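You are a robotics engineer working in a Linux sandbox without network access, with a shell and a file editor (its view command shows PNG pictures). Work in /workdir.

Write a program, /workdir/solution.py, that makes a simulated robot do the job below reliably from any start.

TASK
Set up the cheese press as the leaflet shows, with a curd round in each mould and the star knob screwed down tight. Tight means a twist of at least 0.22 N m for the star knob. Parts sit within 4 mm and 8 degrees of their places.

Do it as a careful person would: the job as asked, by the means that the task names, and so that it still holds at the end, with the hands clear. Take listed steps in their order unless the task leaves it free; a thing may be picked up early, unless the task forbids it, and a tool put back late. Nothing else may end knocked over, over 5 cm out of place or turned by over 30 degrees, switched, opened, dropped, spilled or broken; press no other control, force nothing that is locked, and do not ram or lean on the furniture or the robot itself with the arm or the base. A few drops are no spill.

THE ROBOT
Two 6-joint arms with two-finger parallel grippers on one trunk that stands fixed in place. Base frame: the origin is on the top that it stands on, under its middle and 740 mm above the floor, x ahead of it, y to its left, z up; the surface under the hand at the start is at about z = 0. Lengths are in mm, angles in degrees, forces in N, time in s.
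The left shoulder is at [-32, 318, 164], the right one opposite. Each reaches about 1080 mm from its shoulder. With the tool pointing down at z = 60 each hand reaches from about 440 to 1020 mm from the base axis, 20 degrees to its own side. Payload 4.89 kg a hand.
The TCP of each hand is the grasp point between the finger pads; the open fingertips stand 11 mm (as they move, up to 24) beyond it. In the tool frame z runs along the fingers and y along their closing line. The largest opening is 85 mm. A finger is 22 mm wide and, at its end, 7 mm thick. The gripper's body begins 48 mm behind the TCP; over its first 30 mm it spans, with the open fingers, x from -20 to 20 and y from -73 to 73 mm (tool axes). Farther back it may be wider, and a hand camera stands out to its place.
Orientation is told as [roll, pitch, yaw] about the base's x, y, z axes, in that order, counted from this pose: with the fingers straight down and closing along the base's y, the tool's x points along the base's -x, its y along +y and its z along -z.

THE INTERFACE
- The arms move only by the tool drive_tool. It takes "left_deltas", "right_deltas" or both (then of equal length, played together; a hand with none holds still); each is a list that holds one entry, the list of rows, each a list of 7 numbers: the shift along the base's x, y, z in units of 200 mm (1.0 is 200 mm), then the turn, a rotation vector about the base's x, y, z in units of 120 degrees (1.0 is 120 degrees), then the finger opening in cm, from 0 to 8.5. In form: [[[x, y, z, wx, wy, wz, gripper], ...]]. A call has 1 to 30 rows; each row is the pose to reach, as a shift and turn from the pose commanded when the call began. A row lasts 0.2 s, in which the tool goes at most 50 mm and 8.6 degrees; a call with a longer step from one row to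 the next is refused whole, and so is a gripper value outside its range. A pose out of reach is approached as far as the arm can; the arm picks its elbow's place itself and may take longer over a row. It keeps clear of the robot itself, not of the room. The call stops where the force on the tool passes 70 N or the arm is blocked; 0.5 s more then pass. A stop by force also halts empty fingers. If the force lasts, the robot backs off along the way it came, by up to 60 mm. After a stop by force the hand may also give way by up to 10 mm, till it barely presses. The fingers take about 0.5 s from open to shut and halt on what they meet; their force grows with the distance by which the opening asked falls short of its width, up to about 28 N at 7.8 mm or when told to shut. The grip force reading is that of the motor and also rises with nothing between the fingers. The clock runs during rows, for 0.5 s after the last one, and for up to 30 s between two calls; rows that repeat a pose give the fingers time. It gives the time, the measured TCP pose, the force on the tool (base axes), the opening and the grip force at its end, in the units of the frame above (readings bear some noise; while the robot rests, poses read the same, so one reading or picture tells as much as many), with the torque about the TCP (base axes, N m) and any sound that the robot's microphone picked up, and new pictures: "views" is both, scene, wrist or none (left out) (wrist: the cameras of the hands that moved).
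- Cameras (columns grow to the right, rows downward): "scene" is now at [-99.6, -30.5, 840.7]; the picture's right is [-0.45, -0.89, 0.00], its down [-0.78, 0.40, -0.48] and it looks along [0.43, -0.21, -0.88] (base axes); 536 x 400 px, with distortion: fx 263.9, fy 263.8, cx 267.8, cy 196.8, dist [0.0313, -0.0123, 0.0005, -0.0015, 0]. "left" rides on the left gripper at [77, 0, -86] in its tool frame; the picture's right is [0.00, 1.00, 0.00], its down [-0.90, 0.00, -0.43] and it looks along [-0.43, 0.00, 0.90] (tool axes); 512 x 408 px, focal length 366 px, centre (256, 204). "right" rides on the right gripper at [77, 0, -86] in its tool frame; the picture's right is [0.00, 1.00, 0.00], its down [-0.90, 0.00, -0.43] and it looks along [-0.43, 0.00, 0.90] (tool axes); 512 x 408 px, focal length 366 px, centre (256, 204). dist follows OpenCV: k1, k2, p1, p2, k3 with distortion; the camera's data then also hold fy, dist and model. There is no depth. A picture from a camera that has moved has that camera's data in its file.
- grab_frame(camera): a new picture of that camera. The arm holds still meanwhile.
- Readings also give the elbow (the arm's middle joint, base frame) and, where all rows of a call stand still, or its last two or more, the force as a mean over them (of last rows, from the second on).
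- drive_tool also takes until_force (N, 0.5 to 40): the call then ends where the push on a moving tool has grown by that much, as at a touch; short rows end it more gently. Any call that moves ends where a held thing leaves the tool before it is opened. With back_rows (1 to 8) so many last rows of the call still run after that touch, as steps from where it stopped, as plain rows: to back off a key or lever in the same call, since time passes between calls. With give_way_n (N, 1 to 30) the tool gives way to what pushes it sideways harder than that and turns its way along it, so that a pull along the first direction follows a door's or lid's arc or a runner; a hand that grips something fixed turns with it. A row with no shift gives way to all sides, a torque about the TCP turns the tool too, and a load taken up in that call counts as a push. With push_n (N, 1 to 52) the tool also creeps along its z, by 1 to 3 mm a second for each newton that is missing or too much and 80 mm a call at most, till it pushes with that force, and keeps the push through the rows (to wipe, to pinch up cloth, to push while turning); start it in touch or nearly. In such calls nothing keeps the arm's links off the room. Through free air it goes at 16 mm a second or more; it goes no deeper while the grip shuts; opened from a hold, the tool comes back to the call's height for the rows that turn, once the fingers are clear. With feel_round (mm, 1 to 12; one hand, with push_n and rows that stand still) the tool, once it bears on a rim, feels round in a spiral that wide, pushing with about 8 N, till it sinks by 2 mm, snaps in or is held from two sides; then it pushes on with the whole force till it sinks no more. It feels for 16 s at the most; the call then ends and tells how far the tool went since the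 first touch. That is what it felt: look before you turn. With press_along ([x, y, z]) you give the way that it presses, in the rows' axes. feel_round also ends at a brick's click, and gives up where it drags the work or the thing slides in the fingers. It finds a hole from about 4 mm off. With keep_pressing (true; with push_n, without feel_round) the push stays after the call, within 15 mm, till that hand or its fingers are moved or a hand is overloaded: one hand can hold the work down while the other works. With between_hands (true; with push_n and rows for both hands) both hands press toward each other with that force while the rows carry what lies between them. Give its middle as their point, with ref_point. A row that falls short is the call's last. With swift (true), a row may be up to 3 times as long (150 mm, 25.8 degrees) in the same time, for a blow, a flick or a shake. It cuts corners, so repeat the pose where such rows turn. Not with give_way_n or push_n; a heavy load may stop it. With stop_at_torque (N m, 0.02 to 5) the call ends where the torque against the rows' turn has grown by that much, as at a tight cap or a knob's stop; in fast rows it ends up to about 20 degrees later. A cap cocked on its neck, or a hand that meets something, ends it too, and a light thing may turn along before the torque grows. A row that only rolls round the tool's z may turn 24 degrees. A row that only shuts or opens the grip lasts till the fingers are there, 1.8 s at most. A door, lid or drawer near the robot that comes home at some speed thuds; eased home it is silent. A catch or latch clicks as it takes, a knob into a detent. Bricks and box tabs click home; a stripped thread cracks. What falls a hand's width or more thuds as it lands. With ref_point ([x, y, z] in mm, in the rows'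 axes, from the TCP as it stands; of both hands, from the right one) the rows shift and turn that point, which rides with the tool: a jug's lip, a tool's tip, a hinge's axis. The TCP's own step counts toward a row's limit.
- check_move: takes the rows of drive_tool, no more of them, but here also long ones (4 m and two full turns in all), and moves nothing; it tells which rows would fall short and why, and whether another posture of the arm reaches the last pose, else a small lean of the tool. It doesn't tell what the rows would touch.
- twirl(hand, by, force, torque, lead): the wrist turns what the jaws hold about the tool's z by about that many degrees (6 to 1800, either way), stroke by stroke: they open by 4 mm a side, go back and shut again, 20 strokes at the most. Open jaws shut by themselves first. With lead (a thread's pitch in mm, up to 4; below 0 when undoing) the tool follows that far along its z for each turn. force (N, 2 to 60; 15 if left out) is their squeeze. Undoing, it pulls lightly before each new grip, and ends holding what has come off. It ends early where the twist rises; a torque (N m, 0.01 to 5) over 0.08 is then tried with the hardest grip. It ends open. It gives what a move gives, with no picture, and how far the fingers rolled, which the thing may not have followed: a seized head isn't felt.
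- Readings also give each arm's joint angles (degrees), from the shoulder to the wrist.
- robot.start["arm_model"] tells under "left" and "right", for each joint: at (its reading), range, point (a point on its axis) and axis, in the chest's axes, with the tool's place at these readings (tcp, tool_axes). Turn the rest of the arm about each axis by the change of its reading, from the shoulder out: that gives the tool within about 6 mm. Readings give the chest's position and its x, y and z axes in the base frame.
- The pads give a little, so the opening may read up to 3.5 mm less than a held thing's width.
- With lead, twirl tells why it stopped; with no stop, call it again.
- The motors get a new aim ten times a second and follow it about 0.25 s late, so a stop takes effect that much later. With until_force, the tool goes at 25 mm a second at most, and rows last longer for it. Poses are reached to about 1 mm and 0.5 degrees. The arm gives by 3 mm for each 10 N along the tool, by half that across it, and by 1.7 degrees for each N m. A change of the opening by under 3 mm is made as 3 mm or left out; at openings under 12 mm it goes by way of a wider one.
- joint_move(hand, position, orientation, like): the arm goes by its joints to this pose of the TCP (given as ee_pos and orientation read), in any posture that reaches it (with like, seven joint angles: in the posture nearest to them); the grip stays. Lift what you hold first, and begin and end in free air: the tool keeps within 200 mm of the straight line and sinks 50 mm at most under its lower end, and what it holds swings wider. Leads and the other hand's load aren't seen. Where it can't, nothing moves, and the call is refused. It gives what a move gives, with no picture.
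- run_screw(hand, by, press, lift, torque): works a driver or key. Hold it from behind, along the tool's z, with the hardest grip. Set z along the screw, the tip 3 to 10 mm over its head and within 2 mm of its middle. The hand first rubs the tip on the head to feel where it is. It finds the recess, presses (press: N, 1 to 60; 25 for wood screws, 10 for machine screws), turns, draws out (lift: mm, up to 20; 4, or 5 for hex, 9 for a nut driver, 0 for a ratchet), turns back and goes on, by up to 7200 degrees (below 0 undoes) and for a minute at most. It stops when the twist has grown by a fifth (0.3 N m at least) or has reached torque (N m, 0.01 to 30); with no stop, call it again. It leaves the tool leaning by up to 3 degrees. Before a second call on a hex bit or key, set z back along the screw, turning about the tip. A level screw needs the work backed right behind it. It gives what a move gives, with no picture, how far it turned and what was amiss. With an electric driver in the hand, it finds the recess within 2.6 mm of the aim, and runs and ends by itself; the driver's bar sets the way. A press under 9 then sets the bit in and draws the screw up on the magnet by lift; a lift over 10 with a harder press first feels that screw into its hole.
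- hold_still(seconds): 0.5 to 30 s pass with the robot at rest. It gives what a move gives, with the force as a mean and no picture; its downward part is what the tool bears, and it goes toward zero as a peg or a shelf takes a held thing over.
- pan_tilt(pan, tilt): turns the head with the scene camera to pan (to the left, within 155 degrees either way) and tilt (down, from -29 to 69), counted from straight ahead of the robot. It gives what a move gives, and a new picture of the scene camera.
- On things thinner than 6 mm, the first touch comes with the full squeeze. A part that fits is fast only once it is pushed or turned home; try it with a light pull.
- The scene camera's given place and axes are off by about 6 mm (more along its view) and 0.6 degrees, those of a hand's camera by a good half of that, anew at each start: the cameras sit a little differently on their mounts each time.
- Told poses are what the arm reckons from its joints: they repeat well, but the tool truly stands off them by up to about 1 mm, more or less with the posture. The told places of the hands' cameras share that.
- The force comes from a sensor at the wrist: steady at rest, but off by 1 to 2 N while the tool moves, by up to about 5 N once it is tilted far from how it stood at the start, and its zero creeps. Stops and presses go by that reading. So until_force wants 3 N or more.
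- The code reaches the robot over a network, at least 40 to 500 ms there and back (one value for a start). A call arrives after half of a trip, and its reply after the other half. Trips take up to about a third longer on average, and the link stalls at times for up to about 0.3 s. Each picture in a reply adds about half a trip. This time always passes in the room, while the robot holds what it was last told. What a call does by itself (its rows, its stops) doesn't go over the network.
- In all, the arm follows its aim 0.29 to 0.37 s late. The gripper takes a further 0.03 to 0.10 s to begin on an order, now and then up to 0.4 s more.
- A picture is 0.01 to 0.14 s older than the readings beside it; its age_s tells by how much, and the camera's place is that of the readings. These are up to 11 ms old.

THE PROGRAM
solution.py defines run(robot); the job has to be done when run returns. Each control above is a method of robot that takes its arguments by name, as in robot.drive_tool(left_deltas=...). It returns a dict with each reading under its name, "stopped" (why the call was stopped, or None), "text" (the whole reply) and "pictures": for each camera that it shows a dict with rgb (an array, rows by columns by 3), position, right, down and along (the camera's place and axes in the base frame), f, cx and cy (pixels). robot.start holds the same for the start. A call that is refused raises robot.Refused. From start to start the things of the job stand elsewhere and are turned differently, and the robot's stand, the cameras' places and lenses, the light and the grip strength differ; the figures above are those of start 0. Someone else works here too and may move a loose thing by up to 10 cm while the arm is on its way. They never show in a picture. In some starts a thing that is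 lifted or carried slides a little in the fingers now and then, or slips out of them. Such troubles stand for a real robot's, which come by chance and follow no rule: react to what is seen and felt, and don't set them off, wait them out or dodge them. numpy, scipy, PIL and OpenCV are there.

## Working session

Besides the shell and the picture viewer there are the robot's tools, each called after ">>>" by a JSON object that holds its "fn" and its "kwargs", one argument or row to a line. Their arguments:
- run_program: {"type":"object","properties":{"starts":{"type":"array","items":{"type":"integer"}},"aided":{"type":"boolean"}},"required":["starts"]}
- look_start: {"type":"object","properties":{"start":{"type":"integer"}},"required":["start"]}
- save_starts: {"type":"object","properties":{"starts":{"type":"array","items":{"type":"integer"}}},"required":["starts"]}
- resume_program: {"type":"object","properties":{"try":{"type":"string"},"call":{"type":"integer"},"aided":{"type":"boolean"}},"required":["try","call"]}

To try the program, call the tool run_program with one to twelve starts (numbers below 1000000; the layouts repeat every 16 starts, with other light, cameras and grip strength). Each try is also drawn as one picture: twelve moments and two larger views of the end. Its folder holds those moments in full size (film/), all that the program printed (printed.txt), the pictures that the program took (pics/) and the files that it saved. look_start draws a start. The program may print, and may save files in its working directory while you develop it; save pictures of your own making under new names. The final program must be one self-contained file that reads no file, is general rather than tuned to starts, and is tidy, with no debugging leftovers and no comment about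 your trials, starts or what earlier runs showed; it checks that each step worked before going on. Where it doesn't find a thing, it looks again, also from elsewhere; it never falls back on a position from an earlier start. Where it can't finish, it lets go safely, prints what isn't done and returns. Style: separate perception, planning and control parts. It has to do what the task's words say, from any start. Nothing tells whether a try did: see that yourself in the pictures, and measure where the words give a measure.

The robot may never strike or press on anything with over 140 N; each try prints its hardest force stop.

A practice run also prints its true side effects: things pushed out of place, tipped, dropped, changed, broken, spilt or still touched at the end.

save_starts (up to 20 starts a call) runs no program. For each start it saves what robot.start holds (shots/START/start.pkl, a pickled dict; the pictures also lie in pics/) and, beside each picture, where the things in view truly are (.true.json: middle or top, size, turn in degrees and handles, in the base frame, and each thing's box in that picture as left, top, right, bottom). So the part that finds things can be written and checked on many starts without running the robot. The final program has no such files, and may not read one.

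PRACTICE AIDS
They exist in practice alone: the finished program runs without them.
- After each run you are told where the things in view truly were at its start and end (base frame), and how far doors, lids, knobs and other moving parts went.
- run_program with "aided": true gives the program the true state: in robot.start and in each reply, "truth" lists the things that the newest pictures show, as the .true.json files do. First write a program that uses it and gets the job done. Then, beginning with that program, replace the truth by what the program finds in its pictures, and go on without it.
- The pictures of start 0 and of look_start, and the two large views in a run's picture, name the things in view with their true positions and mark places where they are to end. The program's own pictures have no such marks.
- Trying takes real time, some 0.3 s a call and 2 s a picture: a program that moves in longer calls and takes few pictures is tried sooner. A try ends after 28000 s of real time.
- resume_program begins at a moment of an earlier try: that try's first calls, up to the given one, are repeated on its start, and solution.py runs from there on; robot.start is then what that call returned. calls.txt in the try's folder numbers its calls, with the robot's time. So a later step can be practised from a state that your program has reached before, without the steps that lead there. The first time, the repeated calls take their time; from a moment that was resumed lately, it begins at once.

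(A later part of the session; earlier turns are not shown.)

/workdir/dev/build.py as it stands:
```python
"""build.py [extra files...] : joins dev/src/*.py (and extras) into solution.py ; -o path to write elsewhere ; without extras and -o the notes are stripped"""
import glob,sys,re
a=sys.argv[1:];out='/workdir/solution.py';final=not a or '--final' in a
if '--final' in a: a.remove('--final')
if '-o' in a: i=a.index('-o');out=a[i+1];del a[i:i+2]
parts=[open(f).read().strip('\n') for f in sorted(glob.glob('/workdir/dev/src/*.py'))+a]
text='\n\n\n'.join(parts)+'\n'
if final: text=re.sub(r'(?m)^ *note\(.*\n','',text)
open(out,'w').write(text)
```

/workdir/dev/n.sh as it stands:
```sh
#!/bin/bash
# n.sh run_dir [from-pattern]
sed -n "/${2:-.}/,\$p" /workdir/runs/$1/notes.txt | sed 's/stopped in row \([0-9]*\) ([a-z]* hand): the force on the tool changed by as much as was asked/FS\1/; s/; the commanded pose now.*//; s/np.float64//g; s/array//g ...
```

View /workdir/runs/051_start91/film.png

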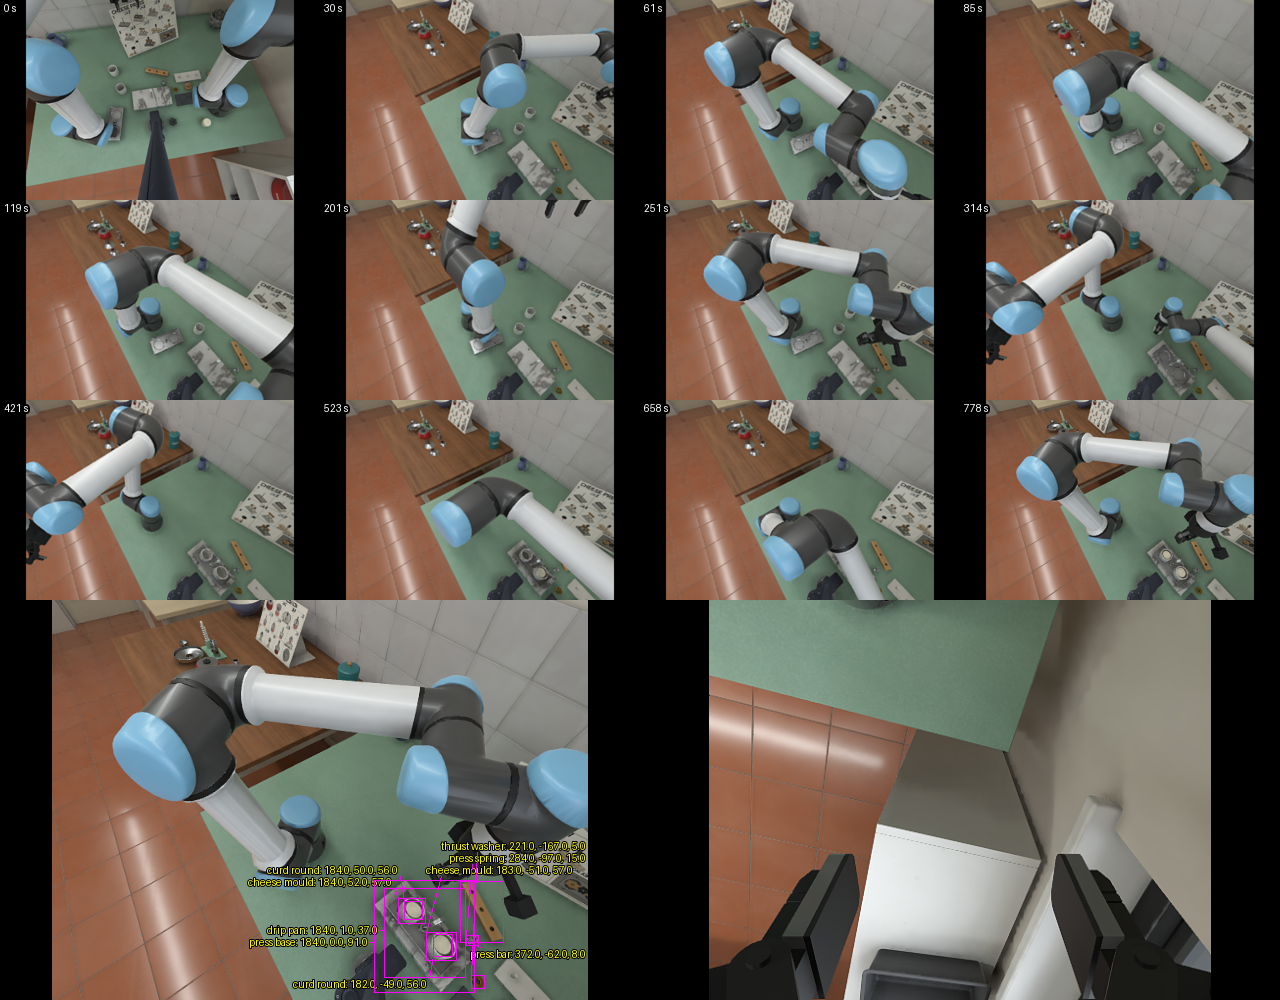

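```bash
cd /workdir/dev; python3 build.py log.py
```

```text
(no output)
```

>>> {"fn": "run_program", "kwargs": {
  "starts": [115,107,110,112,105,81,109,111]
}}

```text
start 115: the program ran to its end; ended at 1049 s after 343 calls; force stops 0; side effects: none; picture: runs/052_start115/film.png
truly, at the start (base frame, mm): drip pan middle [71.0, -96.0, 12.0], turned 53.0 degrees; cheese mould middle [347.0, -108.0, 28.0], turned -162.0 degrees; curd round middle [316.0, -572.0, 23.0], turned -156.0 degrees; wooden follower middle [534.0, -185.0, 26.0], turned -33.0 degrees; cheese mould middle [251.0, -17.0, 28.0], turned 33.0 degrees; curd round middle [604.0, -240.0, 23.0], turned 176.0 degrees; wooden follower middle [392.0, -523.0, 26.0], turned 79.0 degrees; press spring middle [400.0, -428.0, 9.0], turned 137.0 degrees; thrust washer middle [518.0, -328.0, 13.0], turned -144.0 degrees; star knob middle [644.0, -449.0, 11.0], turned 92.0 degrees; leaflet middle [567.0, 105.0, 133.0], turned -27.0 degrees; cheese slate middle [444.0, -392.0, 3.0], turned -42.0 degrees; drying board middle [510.0, -289.0, 14.0], turned -48.0 degrees; press base middle [272.0, -223.0, 91.0], turned -45.0 degrees
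truly, at the end (base frame, mm): drip pan middle [272.0, -224.0, 37.0], turned -46.0 degrees; cheese mould middle [308.0, -261.0, 57.0], turned 47.0 degrees; curd round middle [234.0, -186.0, 55.0], turned -19.0 degrees; wooden follower middle [309.0, -261.0, 104.0], turned -49.0 degrees; cheese mould middle [236.0, -187.0, 57.0], turned 66.0 degrees; curd round middle [309.0, -261.0, 55.0], turned 162.0 degrees; wooden follower middle [235.0, -187.0, 104.0], turned 139.0 degrees; press bar middle [271.0, -223.0, 120.0], turned -45.0 degrees; press spring middle [271.0, -225.0, 143.0], turned 164.0 degrees; thrust washer middle [272.0, -223.0, 163.0], turned 106.0 degrees; star knob middle [271.0, -224.0, 178.0], turned -11.0 degrees; press base middle [271.0, -224.0, 91.0], turned -45.0 degrees; cheese slate middle [444.0, -392.0, 3.0], turned -42.0 degrees; drying board middle [510.0, -289.0, 14.0], turned -48.0 degrees
Setback: the mould is not between the fingers.
Setback: the right arm was stopped: stopped in row 16 (right hand): the held thing left the tool; the commanded pose is now the measured one.
Setback: the left arm fell short.
A rest was left out: there is no free way for the right arm.
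A rest was left out: there is no free way for the right arm.
A rest was left out: there is no free way for the right arm.
Setback: the left arm fell short.
A rest was left out: there is no free way for the right arm.
A rest was left out: there is no free way for the right arm.
A rest was left out: there is no free way for the right arm.
A rest was left out: there is no free way for the right arm.
A rest was left out: there is no free way for the right arm.
A rest was left out: there is no free way for the right arm.
The press is set up and its knob is tight.

start 107: the program ran to its end; ended at 834 s after 333 calls; force stops 0; side effects: none; picture: runs/052_start107/film.png
truly, at the start (base frame, mm): drip pan middle [60.0, 251.0, 12.0], turned 169.0 degrees; cheese mould middle [276.0, 191.0, 28.0], turned -52.0 degrees; curd round middle [206.0, -397.0, 23.0], turned -171.0 degrees; wooden follower middle [292.0, -432.0, 26.0], turned 59.0 degrees; cheese mould middle [422.0, 233.0, 28.0], turned 58.0 degrees; curd round middle [-31.0, -301.0, 23.0], turned -179.0 degrees; wooden follower middle [229.0, -255.0, 26.0], turned -90.0 degrees; press bar middle [372.0, -62.0, 8.0], turned 68.0 degrees; press spring middle [284.0, -97.0, 15.0], turned 84.0 degrees; thrust washer middle [221.0, -167.0, 5.0], turned 95.0 degrees; star knob middle [7.0, -105.0, 11.0], turned 59.0 degrees; leaflet middle [680.0, -50.0, 133.0], turned -73.0 degrees; drying board middle [304.0, -270.0, 14.0], turned -90.0 degrees; mortar middle [719.0, -595.0, 45.0], turned -20.0 degrees; cheese slate middle [144.0, -237.0, 3.0], turned -90.0 degrees
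truly, at the end (base frame, mm): drip pan middle [183.0, 0.0, 37.0], turned -90.0 degrees; cheese mould middle [183.0, 51.0, 57.0], turned -21.0 degrees; wooden follower middle [183.0, 52.0, 104.0], turned 90.0 degrees; cheese mould middle [182.0, -52.0, 57.0], turned 21.0 degrees; curd round middle [181.0, -51.0, 55.0], turned -149.0 degrees; wooden follower middle [182.0, -53.0, 104.0], turned -75.0 degrees; press bar middle [183.0, -1.0, 120.0], turned 89.0 degrees; press spring middle [184.0, -1.0, 143.0], turned 56.0 degrees; thrust washer middle [184.0, 0.0, 163.0], turned 96.0 degrees; star knob middle [183.0, -1.0, 178.0], turned -94.0 degrees; press base middle [183.0, -1.0, 91.0], turned -90.0 degrees; cheese slate middle [144.0, -237.0, 3.0], turned -90.0 degrees; drying board middle [304.0, -270.0, 14.0], turned -90.0 degrees
Setback: the right arm was stopped: stopped in row 14 (right hand): the held thing left the tool; the commanded pose is now the measured one.
Setback: the mould has slipped out of the fingers.
The press is set up and its knob is tight.

start 110: the program ran to its end; ended at 1010 s after 333 calls; force stops 0; side effects: none; picture: runs/052_start110/film.png
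truly, at the start (base frame, mm): drip pan middle [206.0, 220.0, 12.0], turned -88.0 degrees; cheese mould middle [437.0, 268.0, 28.0], turned 53.0 degrees; wooden follower middle [449.0, -284.0, 26.0], turned -44.0 degrees; cheese mould middle [49.0, 187.0, 28.0], turned -79.0 degrees; wooden follower middle [422.0, -190.0, 26.0], turned 86.0 degrees; press bar middle [417.0, 26.0, 8.0], turned 34.0 degrees; press spring middle [276.0, -362.0, 9.0], turned 91.0 degrees; thrust washer middle [199.0, -315.0, 11.0], turned 29.0 degrees; star knob middle [28.0, -148.0, 11.0], turned -158.0 degrees; leaflet middle [723.0, -71.0, 133.0], turned -70.0 degrees; press base middle [234.0, -50.0, 91.0], turned -90.0 degrees; drying board middle [333.0, -311.0, 14.0], turned -90.0 degrees
truly, at the end (base frame, mm): drip pan middle [234.0, -49.0, 37.0], turned 91.0 degrees; cheese mould middle [233.0, 3.0, 57.0], turned 39.0 degrees; wooden follower middle [233.0, 3.0, 104.0], turned -44.0 degrees; cheese mould middle [234.0, -101.0, 57.0], turned -94.0 degrees; wooden follower middle [234.0, -101.0, 104.0], turned 116.0 degrees; press bar middle [233.0, -50.0, 120.0], turned 90.0 degrees; press spring middle [232.0, -49.0, 143.0], turned 171.0 degrees; thrust washer middle [233.0, -50.0, 163.0], turned 44.0 degrees; star knob middle [234.0, -51.0, 178.0], turned 57.0 degrees; press base middle [234.0, -51.0, 91.0], turned -90.0 degrees; drying board middle [333.0, -311.0, 14.0], turned -90.0 degrees; cheese slate middle [212.0, -336.0, 3.0], turned -96.0 degrees
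Setback: the washer is not where it was seen.
The press is set up and its knob is tight.

start 112: the program ran to its end; ended at 1065 s after 406 calls; force stops 0; side effects: none; picture: runs/052_start112/film.png
truly, at the start (base frame, mm): drip pan middle [60.0, -118.0, 12.0], turned 53.0 degrees; cheese mould middle [268.0, -57.0, 28.0], turned -157.0 degrees; curd round middle [384.0, -526.0, 29.0], turned -169.0 degrees; wooden follower middle [420.0, -155.0, 26.0], turned 22.0 degrees; cheese mould middle [303.0, 35.0, 28.0], turned 138.0 degrees; curd round middle [690.0, -471.0, 23.0], turned 179.0 degrees; wooden follower middle [598.0, -561.0, 26.0], turned 71.0 degrees; press bar middle [358.0, -102.0, 8.0], turned 38.0 degrees; press spring middle [363.0, -217.0, 15.0], turned -99.0 degrees; thrust washer middle [436.0, -573.0, 11.0], turned -108.0 degrees; star knob middle [465.0, -336.0, 11.0], turned -60.0 degrees; leaflet middle [705.0, -54.0, 133.0], turned -44.0 degrees; cheese slate middle [399.0, -516.0, 3.0], turned -40.0 degrees; drying board middle [561.0, -376.0, 14.0], turned -35.0 degrees; press base middle [272.0, -294.0, 91.0], turned -45.0 degrees
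truly, at the end (base frame, mm): drip pan middle [272.0, -293.0, 37.0], turned -45.0 degrees; cheese mould middle [236.0, -257.0, 57.0], turned 172.0 degrees; wooden follower middle [237.0, -256.0, 104.0], turned 8.0 degrees; cheese mould middle [308.0, -330.0, 57.0], turned 108.0 degrees; wooden follower middle [309.0, -330.0, 104.0], turned 116.0 degrees; press bar middle [272.0, -294.0, 120.0], turned -46.0 degrees; press spring middle [272.0, -295.0, 143.0], turned -131.0 degrees; thrust washer middle [272.0, -293.0, 163.0], turned -61.0 degrees; star knob middle [271.0, -293.0, 178.0], turned 172.0 degrees; press base middle [271.0, -293.0, 91.0], turned -45.0 degrees; cheese slate middle [399.0, -516.0, 3.0], turned -40.0 degrees
Setback: the left arm was stopped: stopped in row 4 (left hand): the held thing left the tool; the commanded pose is now the measured one.
Setback: the mould has slipped out of the fingers.
Setback: the left arm was stopped: stopped in row 6 (left hand): the held thing left the tool; the commanded pose is now the measured one.
Setback: the mould has slipped out of the fingers.
Setback: no hand can take the washer as it was seen.
Setback: the fingers closed to 18 mm on the washer.
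Setback: the fingers closed to 18 mm on the washer.
Setback: the fingers closed to 18 mm on the washer.
Setback: no hand can take the knob as it was seen.
The press is set up and its knob is tight.

start 105: the program ran to its end; ended at 877 s after 330 calls; force stops 0; side effects: none; picture: runs/052_start105/film.png
truly, at the start (base frame, mm): drip pan middle [51.0, -157.0, 12.0], turned 49.0 degrees; cheese mould middle [213.0, -22.0, 28.0], turned 42.0 degrees; curd round middle [453.0, -460.0, 23.0], turned -140.0 degrees; wooden follower middle [461.0, -216.0, 26.0], turned -70.0 degrees; cheese mould middle [238.0, 131.0, 28.0], turned -41.0 degrees; wooden follower middle [422.0, -111.0, 26.0], turned 70.0 degrees; press bar middle [352.0, 54.0, 8.0], turned 62.0 degrees; press spring middle [379.0, -550.0, 15.0], turned -110.0 degrees; thrust washer middle [389.0, -53.0, 5.0], turned 56.0 degrees; star knob middle [572.0, -326.0, 19.0], turned 9.0 degrees; leaflet middle [637.0, 80.0, 133.0], turned -45.0 degrees; press base middle [272.0, -223.0, 91.0], turned -45.0 degrees; drying board middle [596.0, -304.0, 14.0], turned -37.0 degrees; cheese slate middle [257.0, -442.0, 3.0], turned -75.0 degrees
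truly, at the end (base frame, mm): drip pan middle [272.0, -224.0, 37.0], turned -46.0 degrees; cheese mould middle [236.0, -187.0, 57.0], turned 106.0 degrees; wooden follower middle [308.0, -261.0, 104.0], turned -115.0 degrees; cheese mould middle [308.0, -260.0, 57.0], turned -162.0 degrees; wooden follower middle [237.0, -187.0, 104.0], turned 54.0 degrees; press bar middle [271.0, -225.0, 120.0], turned -46.0 degrees; press spring middle [272.0, -224.0, 143.0], turned -5.0 degrees; thrust washer middle [271.0, -224.0, 163.0], turned 57.0 degrees; star knob middle [271.0, -224.0, 178.0], turned -78.0 degrees; press base middle [271.0, -224.0, 91.0], turned -45.0 degrees; cheese slate middle [257.0, -442.0, 3.0], turned -75.0 degrees
Setback: the mould is not between the fingers.
The press is set up and its knob is tight.

start 81: the program ran to its end; ended at 851 s after 316 calls; force stops 0; side effects: none; picture: runs/052_start81/film.png
truly, at the start (base frame, mm): drip pan middle [32.0, -204.0, 12.0], turned -123.0 degrees; cheese mould middle [386.0, -204.0, 28.0], turned 121.0 degrees; curd round middle [394.0, -618.0, 26.0], turned 140.0 degrees; wooden follower middle [357.0, -455.0, 26.0], turned -46.0 degrees; cheese mould middle [230.0, -20.0, 28.0], turned 175.0 degrees; curd round middle [297.0, -609.0, 26.0], turned -36.0 degrees; wooden follower middle [695.0, -275.0, 26.0], turned 32.0 degrees; press bar middle [358.0, -67.0, 8.0], turned -142.0 degrees; press spring middle [429.0, -102.0, 15.0], turned -50.0 degrees; thrust washer middle [523.0, -216.0, 5.0], turned 44.0 degrees; star knob middle [542.0, -562.0, 11.0], turned -142.0 degrees; leaflet middle [558.0, 143.0, 133.0], turned -33.0 degrees; press base middle [272.0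, -294.0, 91.0], turned -45.0 degrees; cheese slate middle [313.0, -550.0, 3.0], turned -39.0 degrees
truly, at the end (base frame, mm): drip pan middle [271.0, -293.0, 37.0], turned -45.0 degrees; cheese mould middle [235.0, -256.0, 57.0], turned 67.0 degrees; wooden follower middle [307.0, -330.0, 105.0], turned 0.0 degrees; cheese mould middle [308.0, -331.0, 57.0], turned -125.0 degrees; wooden follower middle [236.0, -256.0, 104.0], turned 43.0 degrees; press bar middle [272.0, -294.0, 120.0], turned 133.0 degrees; press spring middle [270.0, -294.0, 143.0], turned -35.0 degrees; thrust washer middle [271.0, -295.0, 163.0], turned -45.0 degrees; star knob middle [271.0, -294.0, 178.0], turned 155.0 degrees; press base middle [271.0, -294.0, 91.0], turned -45.0 degrees; cheese slate middle [313.0, -550.0, 3.0], turned -39.0 degrees; drying board middle [547.0, -400.0, 14.0], turned -45.0 degrees
The press is set up and its knob is tight.

start 109: the program ran to its end; ended at 959 s after 336 calls; force stops 0; side effects: none; picture: runs/052_start109/film.png
truly, at the start (base frame, mm): drip pan middle [5.0, -223.0, 12.0], turned 60.0 degrees; cheese mould middle [322.0, -92.0, 28.0], turned 39.0 degrees; curd round middle [382.0, -501.0, 29.0], turned -137.0 degrees; wooden follower middle [452.0, -227.0, 26.0], turned -55.0 degrees; cheese mould middle [165.0, -21.0, 28.0], turned -100.0 degrees; curd round middle [417.0, -565.0, 27.0], turned -10.0 degrees; wooden follower middle [597.0, -266.0, 26.0], turned 31.0 degrees; press bar middle [415.0, -133.0, 8.0], turned -114.0 degrees; press spring middle [535.0, -548.0, 15.0], turned -156.0 degrees; star knob middle [460.0, -346.0, 19.0], turned 63.0 degrees; leaflet middle [666.0, -4.0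, 133.0], turned -58.0 degrees; press base middle [271.0, -294.0, 91.0], turned -45.0 degrees; drying board middle [540.0, -385.0, 14.0], turned -38.0 degrees
truly, at the end (base frame, mm): drip pan middle [271.0, -293.0, 37.0], turned -45.0 degrees; cheese mould middle [235.0, -255.0, 57.0], turned 161.0 degrees; wooden follower middle [307.0, -329.0, 104.0], turned -40.0 degrees; cheese mould middle [307.0, -330.0, 57.0], turned 65.0 degrees; wooden follower middle [235.0, -255.0, 104.0], turned 46.0 degrees; press bar middle [272.0, -293.0, 120.0], turned -46.0 degrees; press spring middle [271.0, -294.0, 143.0], turned -139.0 degrees; star knob middle [271.0, -294.0, 178.0], turned -106.0 degrees; press base middle [271.0, -294.0, 91.0], turned -45.0 degrees; cheese slate middle [413.0, -488.0, 3.0], turned -46.0 degrees; drying board middle [540.0, -385.0, 14.0], turned -38.0 degrees
Setback: the hand was stopped on its way to the pan.
The press is set up and its knob is tight.

start 111: the program ran to its end; ended at 782 s after 321 calls; force stops 0; side effects: none; picture: runs/052_start111/film.png
truly, at the start (base frame, mm): drip pan middle [-4.0, -222.0, 12.0], turned -119.0 degrees; cheese mould middle [329.0, 3.0, 28.0], turned -68.0 degrees; curd round middle [517.0, -164.0, 23.0], turned 54.0 degrees; wooden follower middle [458.0, -118.0, 26.0], turned 44.0 degrees; cheese mould middle [223.0, 59.0, 28.0], turned -157.0 degrees; curd round middle [553.0, -495.0, 23.0], turned 119.0 degrees; wooden follower middle [665.0, -182.0, 26.0], turned 145.0 degrees; press bar middle [333.0, -121.0, 8.0], turned 128.0 degrees; press spring middle [436.0, -246.0, 15.0], turned -178.0 degrees; star knob middle [662.0, -438.0, 11.0], turned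 -176.0 degrees; leaflet middle [520.0, 146.0, 133.0], turned -64.0 degrees; cheese slate middle [411.0, -420.0, 3.0], turned -45.0 degrees; drying board middle [547.0, -330.0, 14.0], turned -45.0 degrees; press base middle [271.0, -224.0, 91.0], turned -45.0 degrees
truly, at the end (base frame, mm): drip pan middle [271.0, -224.0, 37.0], turned 135.0 degrees; cheese mould middle [234.0, -188.0, 57.0], turned -128.0 degrees; curd round middle [307.0, -259.0, 55.0], turned 51.0 degrees; wooden follower middle [235.0, -188.0, 104.0], turned 59.0 degrees; cheese mould middle [307.0, -260.0, 57.0], turned 158.0 degrees; wooden follower middle [307.0, -260.0, 104.0], turned 160.0 degrees; press bar middle [271.0, -224.0, 120.0], turned 136.0 degrees; press spring middle [271.0, -224.0, 143.0], turned -178.0 degrees; thrust washer middle [271.0, -224.0, 163.0], turned -98.0 degrees; star knob middle [271.0, -224.0, 178.0], turned 113.0 degrees; press base middle [271.0, -224.0, 91.0], turned -45.0 degrees; cheese slate middle [411.0, -420.0, 3.0], turned -45.0 degrees; drying board middle [547.0, -330.0, 14.0], turned -45.0 degrees
Setback: the hand was stopped on its way to the mould.
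The press is set up and its knob is tight.
```

```bash
cd /workdir/dev; ./n.sh 052_start112 "STEP washer" 190 | head -90
```

```text
306@648 STEP washer
312@663 locate washer [[0.77, 0.77], [0.73, 0.77], [0.73, 0.77], [0.73, 0.77], [0.73, 0.77], [0.73, 0.77], [0.73, 0.77]]
312@663 PRINT Setback: no hand can take the washer as it was seen.
312@663 plan washer right push [71. -0. 0.] 30 12
314@694 locate washer [[0.85, 0.85]]
314@694 hover washer 1.3 [437.4 -572.2 5.1] 0.3
318@706 plan washer right 0 0 13 46
320@708 locate washer [[0.73, 0.73], [0.7, 0.73], [0.7, 0.73], [0.69, 0.73], [0.69, 0.73], [0.69, 0.73], [0.69, 0.73], [0.69, 0.73], [0.69, 0.73]]
320@708 hover washer 1.9 [496. -573.5 4.8] 0.3
323@714 down 0.7 [-0.2 0.1 -0.8]
324@716 grip {} z 33.1 F [-0.4, -0.4, 0.8] T [0.08, -0.02, 0.01] w 17.6 0.0 stopped in row 1 (right hand): the held thing left the tool; the commanded pose is now the measured one 
325@718 grip {} z 33.0 F [-0.3, -0.5, -0.3] T [0.07, -0.04, 0.0] w 41.6 0.1 
325@718 PRINT Setback: the fingers closed to 18 mm on the washer.
326@719 plan washer right -15 0 13 38
328@722 locate washer [[0.78, 0.78], [0.76, 0.79], [0.76, 0.79], [0.74, 0.78], [0.74, 0.78], [0.73, 0.77], [0.74, 0.78], [0.75, 0.79], [0.73, 0.77]]
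328@722 hover washer 2.0 [496.9 -571.7 4.5] 0.3
331@728 down 0.7 [0.2 -0.2 -1.5]
332@730 grip {} z 33.2 F [-1.7, 0.6, 4.0] T [-0.01, -0.1, 0.01] w 18.1 0.1 
333@732 grip {} z 33.2 F [-0.3, -0.4, -0.4] T [0.02, -0.1, 0.01] w 42.0 0.0 
333@732 PRINT Setback: the fingers closed to 18 mm on the washer.
334@734 plan washer right 15 0 11 36
336@737 locate washer [[0.78, 0.78], [0.75, 0.78], [0.75, 0.78], [0.74, 0.78], [0.74, 0.78], [0.74, 0.78], [0.74, 0.78], [0.74, 0.78], [0.74, 0.78]]
336@737 hover washer 3.2 [499.7 -573.2 4.4] 0.3
339@743 down 0.66 [0.1 -0.2 -0.9]
340@746 grip {} z 34.1 F [-0.3, -1.2, 4.3] T [0.09, -0.15, -0.05] w 18.5 0.1 
341@747 grip {} z 31.9 F [-1.3, -0.5, 1.2] T [0.07, -0.22, -0.05] w 42.4 0.0 
341@747 PRINT Setback: the fingers closed to 18 mm on the washer.
342@749 plan washer right 0 0 9 37
344@755 locate washer [[0.82, 0.82], [0.79, 0.83], [0.79, 0.83], [0.78, 0.82], [0.79, 0.83], [0.79, 0.83], [0.79, 0.83]]
344@755 hover washer 0.6 [499.5 -572.7 4.2] 0.3
347@761 down 0.67 [0. -0.2 -0.8]
348@762 grip {} z 29.5 F [-0.7, -0.9, 0.4] T [0.11, -0.1, 0.03] w 27.3 20.0 
350@764 held [0.59, 0.71, 0.62, 0.71] 6 0.71 [-0.5 -0. 2.5] [-0. 2.8 -0. ] 27.3
352@768 held [0.93, 0.83, 0.93, 0.83] 6 0.93 [0.6 -0.6 -0. ] [-0. -0. 0.] 27.3
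352@768 guide base 0.83 [0.1 0.3 -0.1]
355@771 held [0.91, 0.82, 0.91, 0.82] 6 0.91 [-0.3 0.2 -0. ] [-0. -0. 0.] 27.3
357@775 lowered 13.5 0.2
358@776 lowered 10.0 0.3
359@779 lowered 0.0 1.7
360@780 grip {} z 188.0 F [-0.8, -0.5, 0.6] T [0.06, -0.11, 0.0] w 36.3 0.1 
362@782 placed 1 0.86 [-0.6 0.5 -0.5] [0. -0.4 0. ] [0.77]
362@782 STEP knob
362@782 rest right [0. -5. 40. 35. 90. -120.] 5
370@806 locate knob [[0.87, 0.87]]
370@806 PRINT Setback: no hand can take the knob as it was seen.
370@806 plan knob right 15 None 2 10
370@806 rest left [0. -5. 40. 35. 90. -120.] -69
373@819 locate knob [[0.85, 0.85]]
373@819 hover knob 2.7 [465.9 -335.6 0.2] 0.9
373@819 plan knob left push [22.2 40.3 0. ] 2 2
373@819 rest right [0. -5. 40. 35. 90. -7.7] -67
377@837 locate knob [[0.79, 0.79], [0.75, 0.79], [0.76, 0.8], [0.76, 0.8], [0.73, 0.77], [0.75, 0.79], [0.74, 0.78]]
377@837 hover knob 2.9 [463.4 -336.8 0.2] 2.1
377@837 plan knob left 0 0 2 53
379@841 locate knob [[0.84, 0.84]]
379@841 hover knob 1.3 [463.1 -336.7 -0.2] 0.9
382@847 down 0.78 [0.2 0. 0.2]
383@849 grip {} z 25.7 F [-0.1, 1.3, 0.4] T [-0.16, 0.0, 0.0] w 45.1 21.7 
385@851 held [0.53, 0.46, 0.55, 0.71] 6 0.71 [-0.6 -0.7 3.3] [-0.1 1.2 0.3] 45.1
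387@853 held [0.81, 0.72, 0.81, 0.72] 6 0.81 [-0.2 0.4 0. ] [-0. 0. 0.] 45.1
387@853 guide base 0.8 [-1.6 -1.4 -0. ]
390@857 held [0.78, 0.68, 0.78, 0.68] 6 0.78 [0.2 -0.2 -0. ] [-0. -0. -0.1] 45.1
392@861 lowered 8.0 1.2
393@862 lowered 8.0 1.2
394@884 twirl {'hand': 'left', 'by': 360, 'force': 25, 'torque': 0.35, 'lead': 1.5} [271.3, -294.5, 204.2] [0.0, 1.4, -179.5] ['fingers rolled: 360.0', 'strokes: 3']
396@950 twirl {'hand': 'left', 'by': 1800, 'force': 25, 'torque': 0.35, 'lead': 1.5} [271.0, -293.9, 201.5] [-0.5, -1.0, 150.6] ['fingers rolled: 930.0', 'strokes: 6']
398@1018 twirl {'hand': 'left', 'by': 1800, 'force': 25, 'torque': 0.35, 'lead': 1.5} [271.6, -293.9, 200.3] [0.0, -0.2, 150.7] ['fingers rolled: 900.0', 'strokes: 6']
400@1046 twirl {'hand': 'left', 'by': 1800, 'force': 25, 'torque': 0.35, 'lead': 1.5} [271.1, -293.2, 200.9] [-0.2, -0.3, -129.4] ['fingers rolled: 81.0', 'strokes: 3', 'stopped: the twist a
402@1059 twirl {'hand': 'left', 'by': 1800, 'force': 25, 'torque': 0.35, 'lead': 1.5} [269.5, -295.1, 201.6] [-0.2, 0.2, -128.5] ['fingers rolled: 0.0', 'strokes: 2', 'stopped: the twist at 
403@1060 grip {} z 201.6 F [-0.1, 1.5, 0.1] T [-0.22, -0.02, -0.03] w 67.6 0.0 
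405@1062 placed 1 0.86 [-0.2 0.8 -0.4] [0.4 -0.5 37.4] [0.92]
405@1062 PRINT The press is set up and its knob is tight.
```

```bash
cd /workdir/dev; ./n.sh 052_start115 "STEP pan" 190 | grep -v "grip {}\|held\|lowered\|guide\|locate\|down " | head -90; ./n.sh 052_start109 "STEP pan" 190 | head -14; ./n.sh 052_start111 "STEP mould" 190 | grep -B6 -A6 "PRINT Setback"
```

```text
73@213 STEP pan
73@213 plan pan left 0 0 16 50
76@224 hover pan 3.0 [73. -96.1 0.1] 0.0
95@268 placed 1 0.85 [1.4 -0.6 -0.2] [-0.1 -0.1 -0.9] [1.0]
95@268 STEP mould
95@268 plan mould left 0 -1 30 69
97@274 hover mould 1.2 [348.3 -108.7 -0.1] 0.1
115@312 placed 1 0.9 [-0.3 0. -0.1] [0.1 0.1 -0. ] [0.89]
115@312 STEP mould
115@312 plan mould left 0 1 30 63
117@316 hover mould 2.1 [251.8 -17.2 -0.1] 0.1
120@323 PRINT Setback: the mould is not between the fingers.
121@325 plan mould left 0 1 30 67
123@328 hover mould 81.1 [314.6 -68.4 -0. ] 0.0
123@328 plan mould left 0 1 30 67
125@331 hover mould 0.6 [314.4 -67.8 -0.1] 0.0
143@366 placed 1 0.89 [-0.5 0.1 0.1] [0. 0.2 0. ] [0.89]
143@366 STEP curd
143@366 plan curd left 0 -1 30 70
145@371 hover curd 3.2 [603.8 -239.8 0. ] 0.0
168@413 placed 1 0.63 [1. -0.2 -0.3] [0.1 -0.3 -0. ] [0.94]
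168@413 STEP curd
168@413 plan curd right 0 1 30 62
168@413 rest left [0. -5. 40. 35. 90. -120.] -65
171@423 hover curd 1.7 [314.6 -572.1 -0.4] 0.0
195@468 placed 1 0.64 [-1.1 1.4 -0.4] [0.2 0.2 -0. ] [0.93]
195@468 STEP follower
195@468 plan follower left 0 -1 30 70
195@468 rest right [0. -5. 40. 35. 90. 71.2] -56
198@478 hover follower 2.9 [534.1 -185.1 0.4] 0.0
215@508 placed 1 0.71 [0.3 0. 0.6] [-0.1 -0.2 0. ] [0.96]
215@508 STEP follower
215@508 plan follower right 0 1 30 64
215@508 rest left [0. -5. 40. 35. 90. -120.] -66
218@519 hover follower 1.9 [391.6 -523.9 0. ] 0.0
235@550 placed 1 0.7 [0. -0.1 0.6] [0.2 0.2 -0. ] [0.96]
235@550 STEP bar
235@550 plan bar left 0 0 30 24
235@550 rest right [-160. -22. 62. 40. 90. 71.] -78
239@565 hover bar 1.1 [170.4 -342.7 0.6] 0.0
241@571 text: ["left hand out of reach, approached as far as the arm can: row 16 (row 16: the arm would meet the robot's body; short by 4.0 mm and 0.0 degrees)"]
241@571 PRINT Setback: the left arm fell short.
242@573 plan bar left 0 0 30 23
242@573 rest right [144. -22. 62. 40. 90. 71.4] 47
242@573 PRINT A rest was left out: there is no free way for the right arm.
242@573 rest right [144. -5. 40. 35. 90. 71.4] 47
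242@573 PRINT A rest was left out: there is no free way for the right arm.
242@573 rest right [144. -24. 90. 66. 90. 71.4] 47
242@573 PRINT A rest was left out: there is no free way for the right arm.
245@610 hover bar 0.5 [170.7 -342.3 0.8] 0.0
247@616 text: ["left hand out of reach, approached as far as the arm can: row 17 (row 17: the arm would meet the robot's body; short by 7.0 mm and 0.0 degrees)"]
247@616 PRINT Setback: the left arm fell short.
248@618 plan bar left -15 0 28 31
248@618 rest right [144. -22. 62. 40. 90. 71.4] 48
248@618 PRINT A rest was left out: there is no free way for the right arm.
248@618 rest right [144. -5. 40. 35. 90. 71.4] 48
248@618 PRINT A rest was left out: there is no free way for the right arm.
248@618 rest right [144. -24. 90. 66. 90. 71.4] 48
248@618 PRINT A rest was left out: there is no free way for the right arm.
251@655 hover bar 0.4 [170.4 -342.7 0.9] 0.0
257@666 rest right [144. -22. 62. 40. 90. 71.4] 60
257@666 PRINT A rest was left out: there is no free way for the right arm.
257@666 rest right [144. -5. 40. 35. 90. 71.4] 60
257@666 PRINT A rest was left out: there is no free way for the right arm.
257@666 rest right [144. -24. 90. 66. 90. 71.4] 60
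257@666 PRINT A rest was left out: there is no free way for the right arm.
269@717 placed 1 0.87 [0.7 -0.1 0.8] [-0.1 -0.2 0.1] [0.96]
269@717 STEP spring
269@717 plan spring left -45.0 0 4 10
271@723 hover spring 5.8 [392.3 -439.5 9.7] 90.0
271@723 plan spring left -45.0 0 2 10
273@727 hover spring 0.5 [391.9 -439.4 9.7] 90.0
279@738 rest right [32. -22. 62. 40. 90. 71.4] 15
293@767 placed 1 0.67 [-0.1 -0.3 -0.4] [0. 0.1 0. ] [0.6]
293@767 STEP washer
293@767 plan washer left 0 0 11 61
295@772 hover washer 1.7 [519.2 -327.9 8.3] 0.0
313@802 placed 1 0.86 [-0.2 -0.1 0.4] [0.1 -0.2 -0. ] [0.7]
313@802 STEP knob
313@802 plan knob right 0 0 30 65
313@802 rest left [0. -5. 40. 35. 90. -89.9] -83
316@813 hover knob 3.3 [642.7 -450.4 -0.3] 0.0
331@867 twirl {'hand': 'right', 'by': 360, 'force': 25, 'torque': 0.35, 'lead': 1.5} [271.7, -223.7, 200.2] [0.6, 0.0, -60.8] ['fingers rolled: 360.0', 'strokes: 3']
333@933 twirl {'hand': 'right', 'by': 1800, 'force': 25, 'torque': 0.35, 'lead': 1.5} [271.4, -223.7, 197.4] [0.4, 1.0, -140.9] ['fingers rolled: 980.0', 'strokes: 6']
335@1000 twirl {'hand': 'right', 'by': 1800, 'force': 25, 'torque': 0.35, 'lead': 1.5} [271.6, -223.5, 194.0] [-0.1, -0.1, -131.1] ['fingers rolled: 890.0', 'strokes: 6']
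337@1028 twirl {'hand': 'right', 'by': 1800, 'force': 25, 'torque': 0.35, 'lead': 1.5} [271.1, -224.0, 194.3] [0.2, -0.3, 51.7] ['fingers rolled: 46.0', 'strokes: 2', 'stopped: the twist at 
339@1042 twirl {'hand': 'right', 'by': 1800, 'force': 25, 'torque': 0.35, 'lead': 1.5} [271.1, -223.8, 194.2] [0.1, 0.1, 47.5] ['fingers rolled: 0.0', 'strokes: 2', 'stopped: the twist at th
342@1045 placed 1 0.86 [-0.4 -0.3 -0.3] [-0.4 0.5 33.5] [0.84]
342@1045 PRINT The press is set up and its knob is tight.
80@236 STEP pan
80@236 plan pan left 0 0 30 62
82@242 locate pan [[0.87, 0.87]]
82@242 hover pan 1.5 [5.5 -224.5 -0.6] 0.0
84@250 PRINT Setback: the hand was stopped on its way to the pan.
85@252 plan pan left 0 0 30 60
88@260 locate pan [[0.15, 0.15], [0.99, 0.81], [0.95, 0.81], [0.95, 0.81], [0.94, 0.8], [0.95, 0.81], [0.94, 0.8], [0.95, 0.81]]
88@260 hover pan 57.6 [47.2 -186.9 0.1] 0.0
88@260 plan pan left 0 0 30 56
90@263 locate pan [[0.82, 0.82]]
90@263 hover pan 1.2 [46.3 -186.5 0.3] 0.0
93@271 down 0.82 [0.3 -0.2 0.7]
94@273 grip {} z 30.8 F [-1.0, -1.4, 0.7] T [0.26, -0.13, 0.06] w 2.9 21.8 
96@275 held [0.77, 0.61, 0.78, 0.68] 6 0.78 [-0.6 -1. 0. ] [0. 0. 0.2] 2.9
115@262 grip {} z 81.1 F [0.3, 0.2, -0.2] T [-0.06, 0.04, 0.01] w 67.2 0.0 
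117@265 placed 1 0.89 [-0.7 -0.5 -0.2] [0.2 0.1 -0. ] [0.91]
117@265 STEP mould
117@265 plan mould left 0 -1 30 62
119@268 locate mould [[0.9, 0.9]]
119@268 hover mould 2.4 [223.4 57.8 -0.3] 0.0
121@274 PRINT Setback: the hand was stopped on its way to the mould.
122@275 plan mould left 0 -1 30 66
124@278 locate mould [[0.07, 0.07], [1.21, 0.91]]
124@278 hover mould 65.4 [169.2 21.3 -0.4] 0.0
124@278 plan mould left 0 -1 30 66
126@281 locate mould [[0.89, 0.89]]
126@281 hover mould 0.4 [169.5 21. -0.4] 0.0
```

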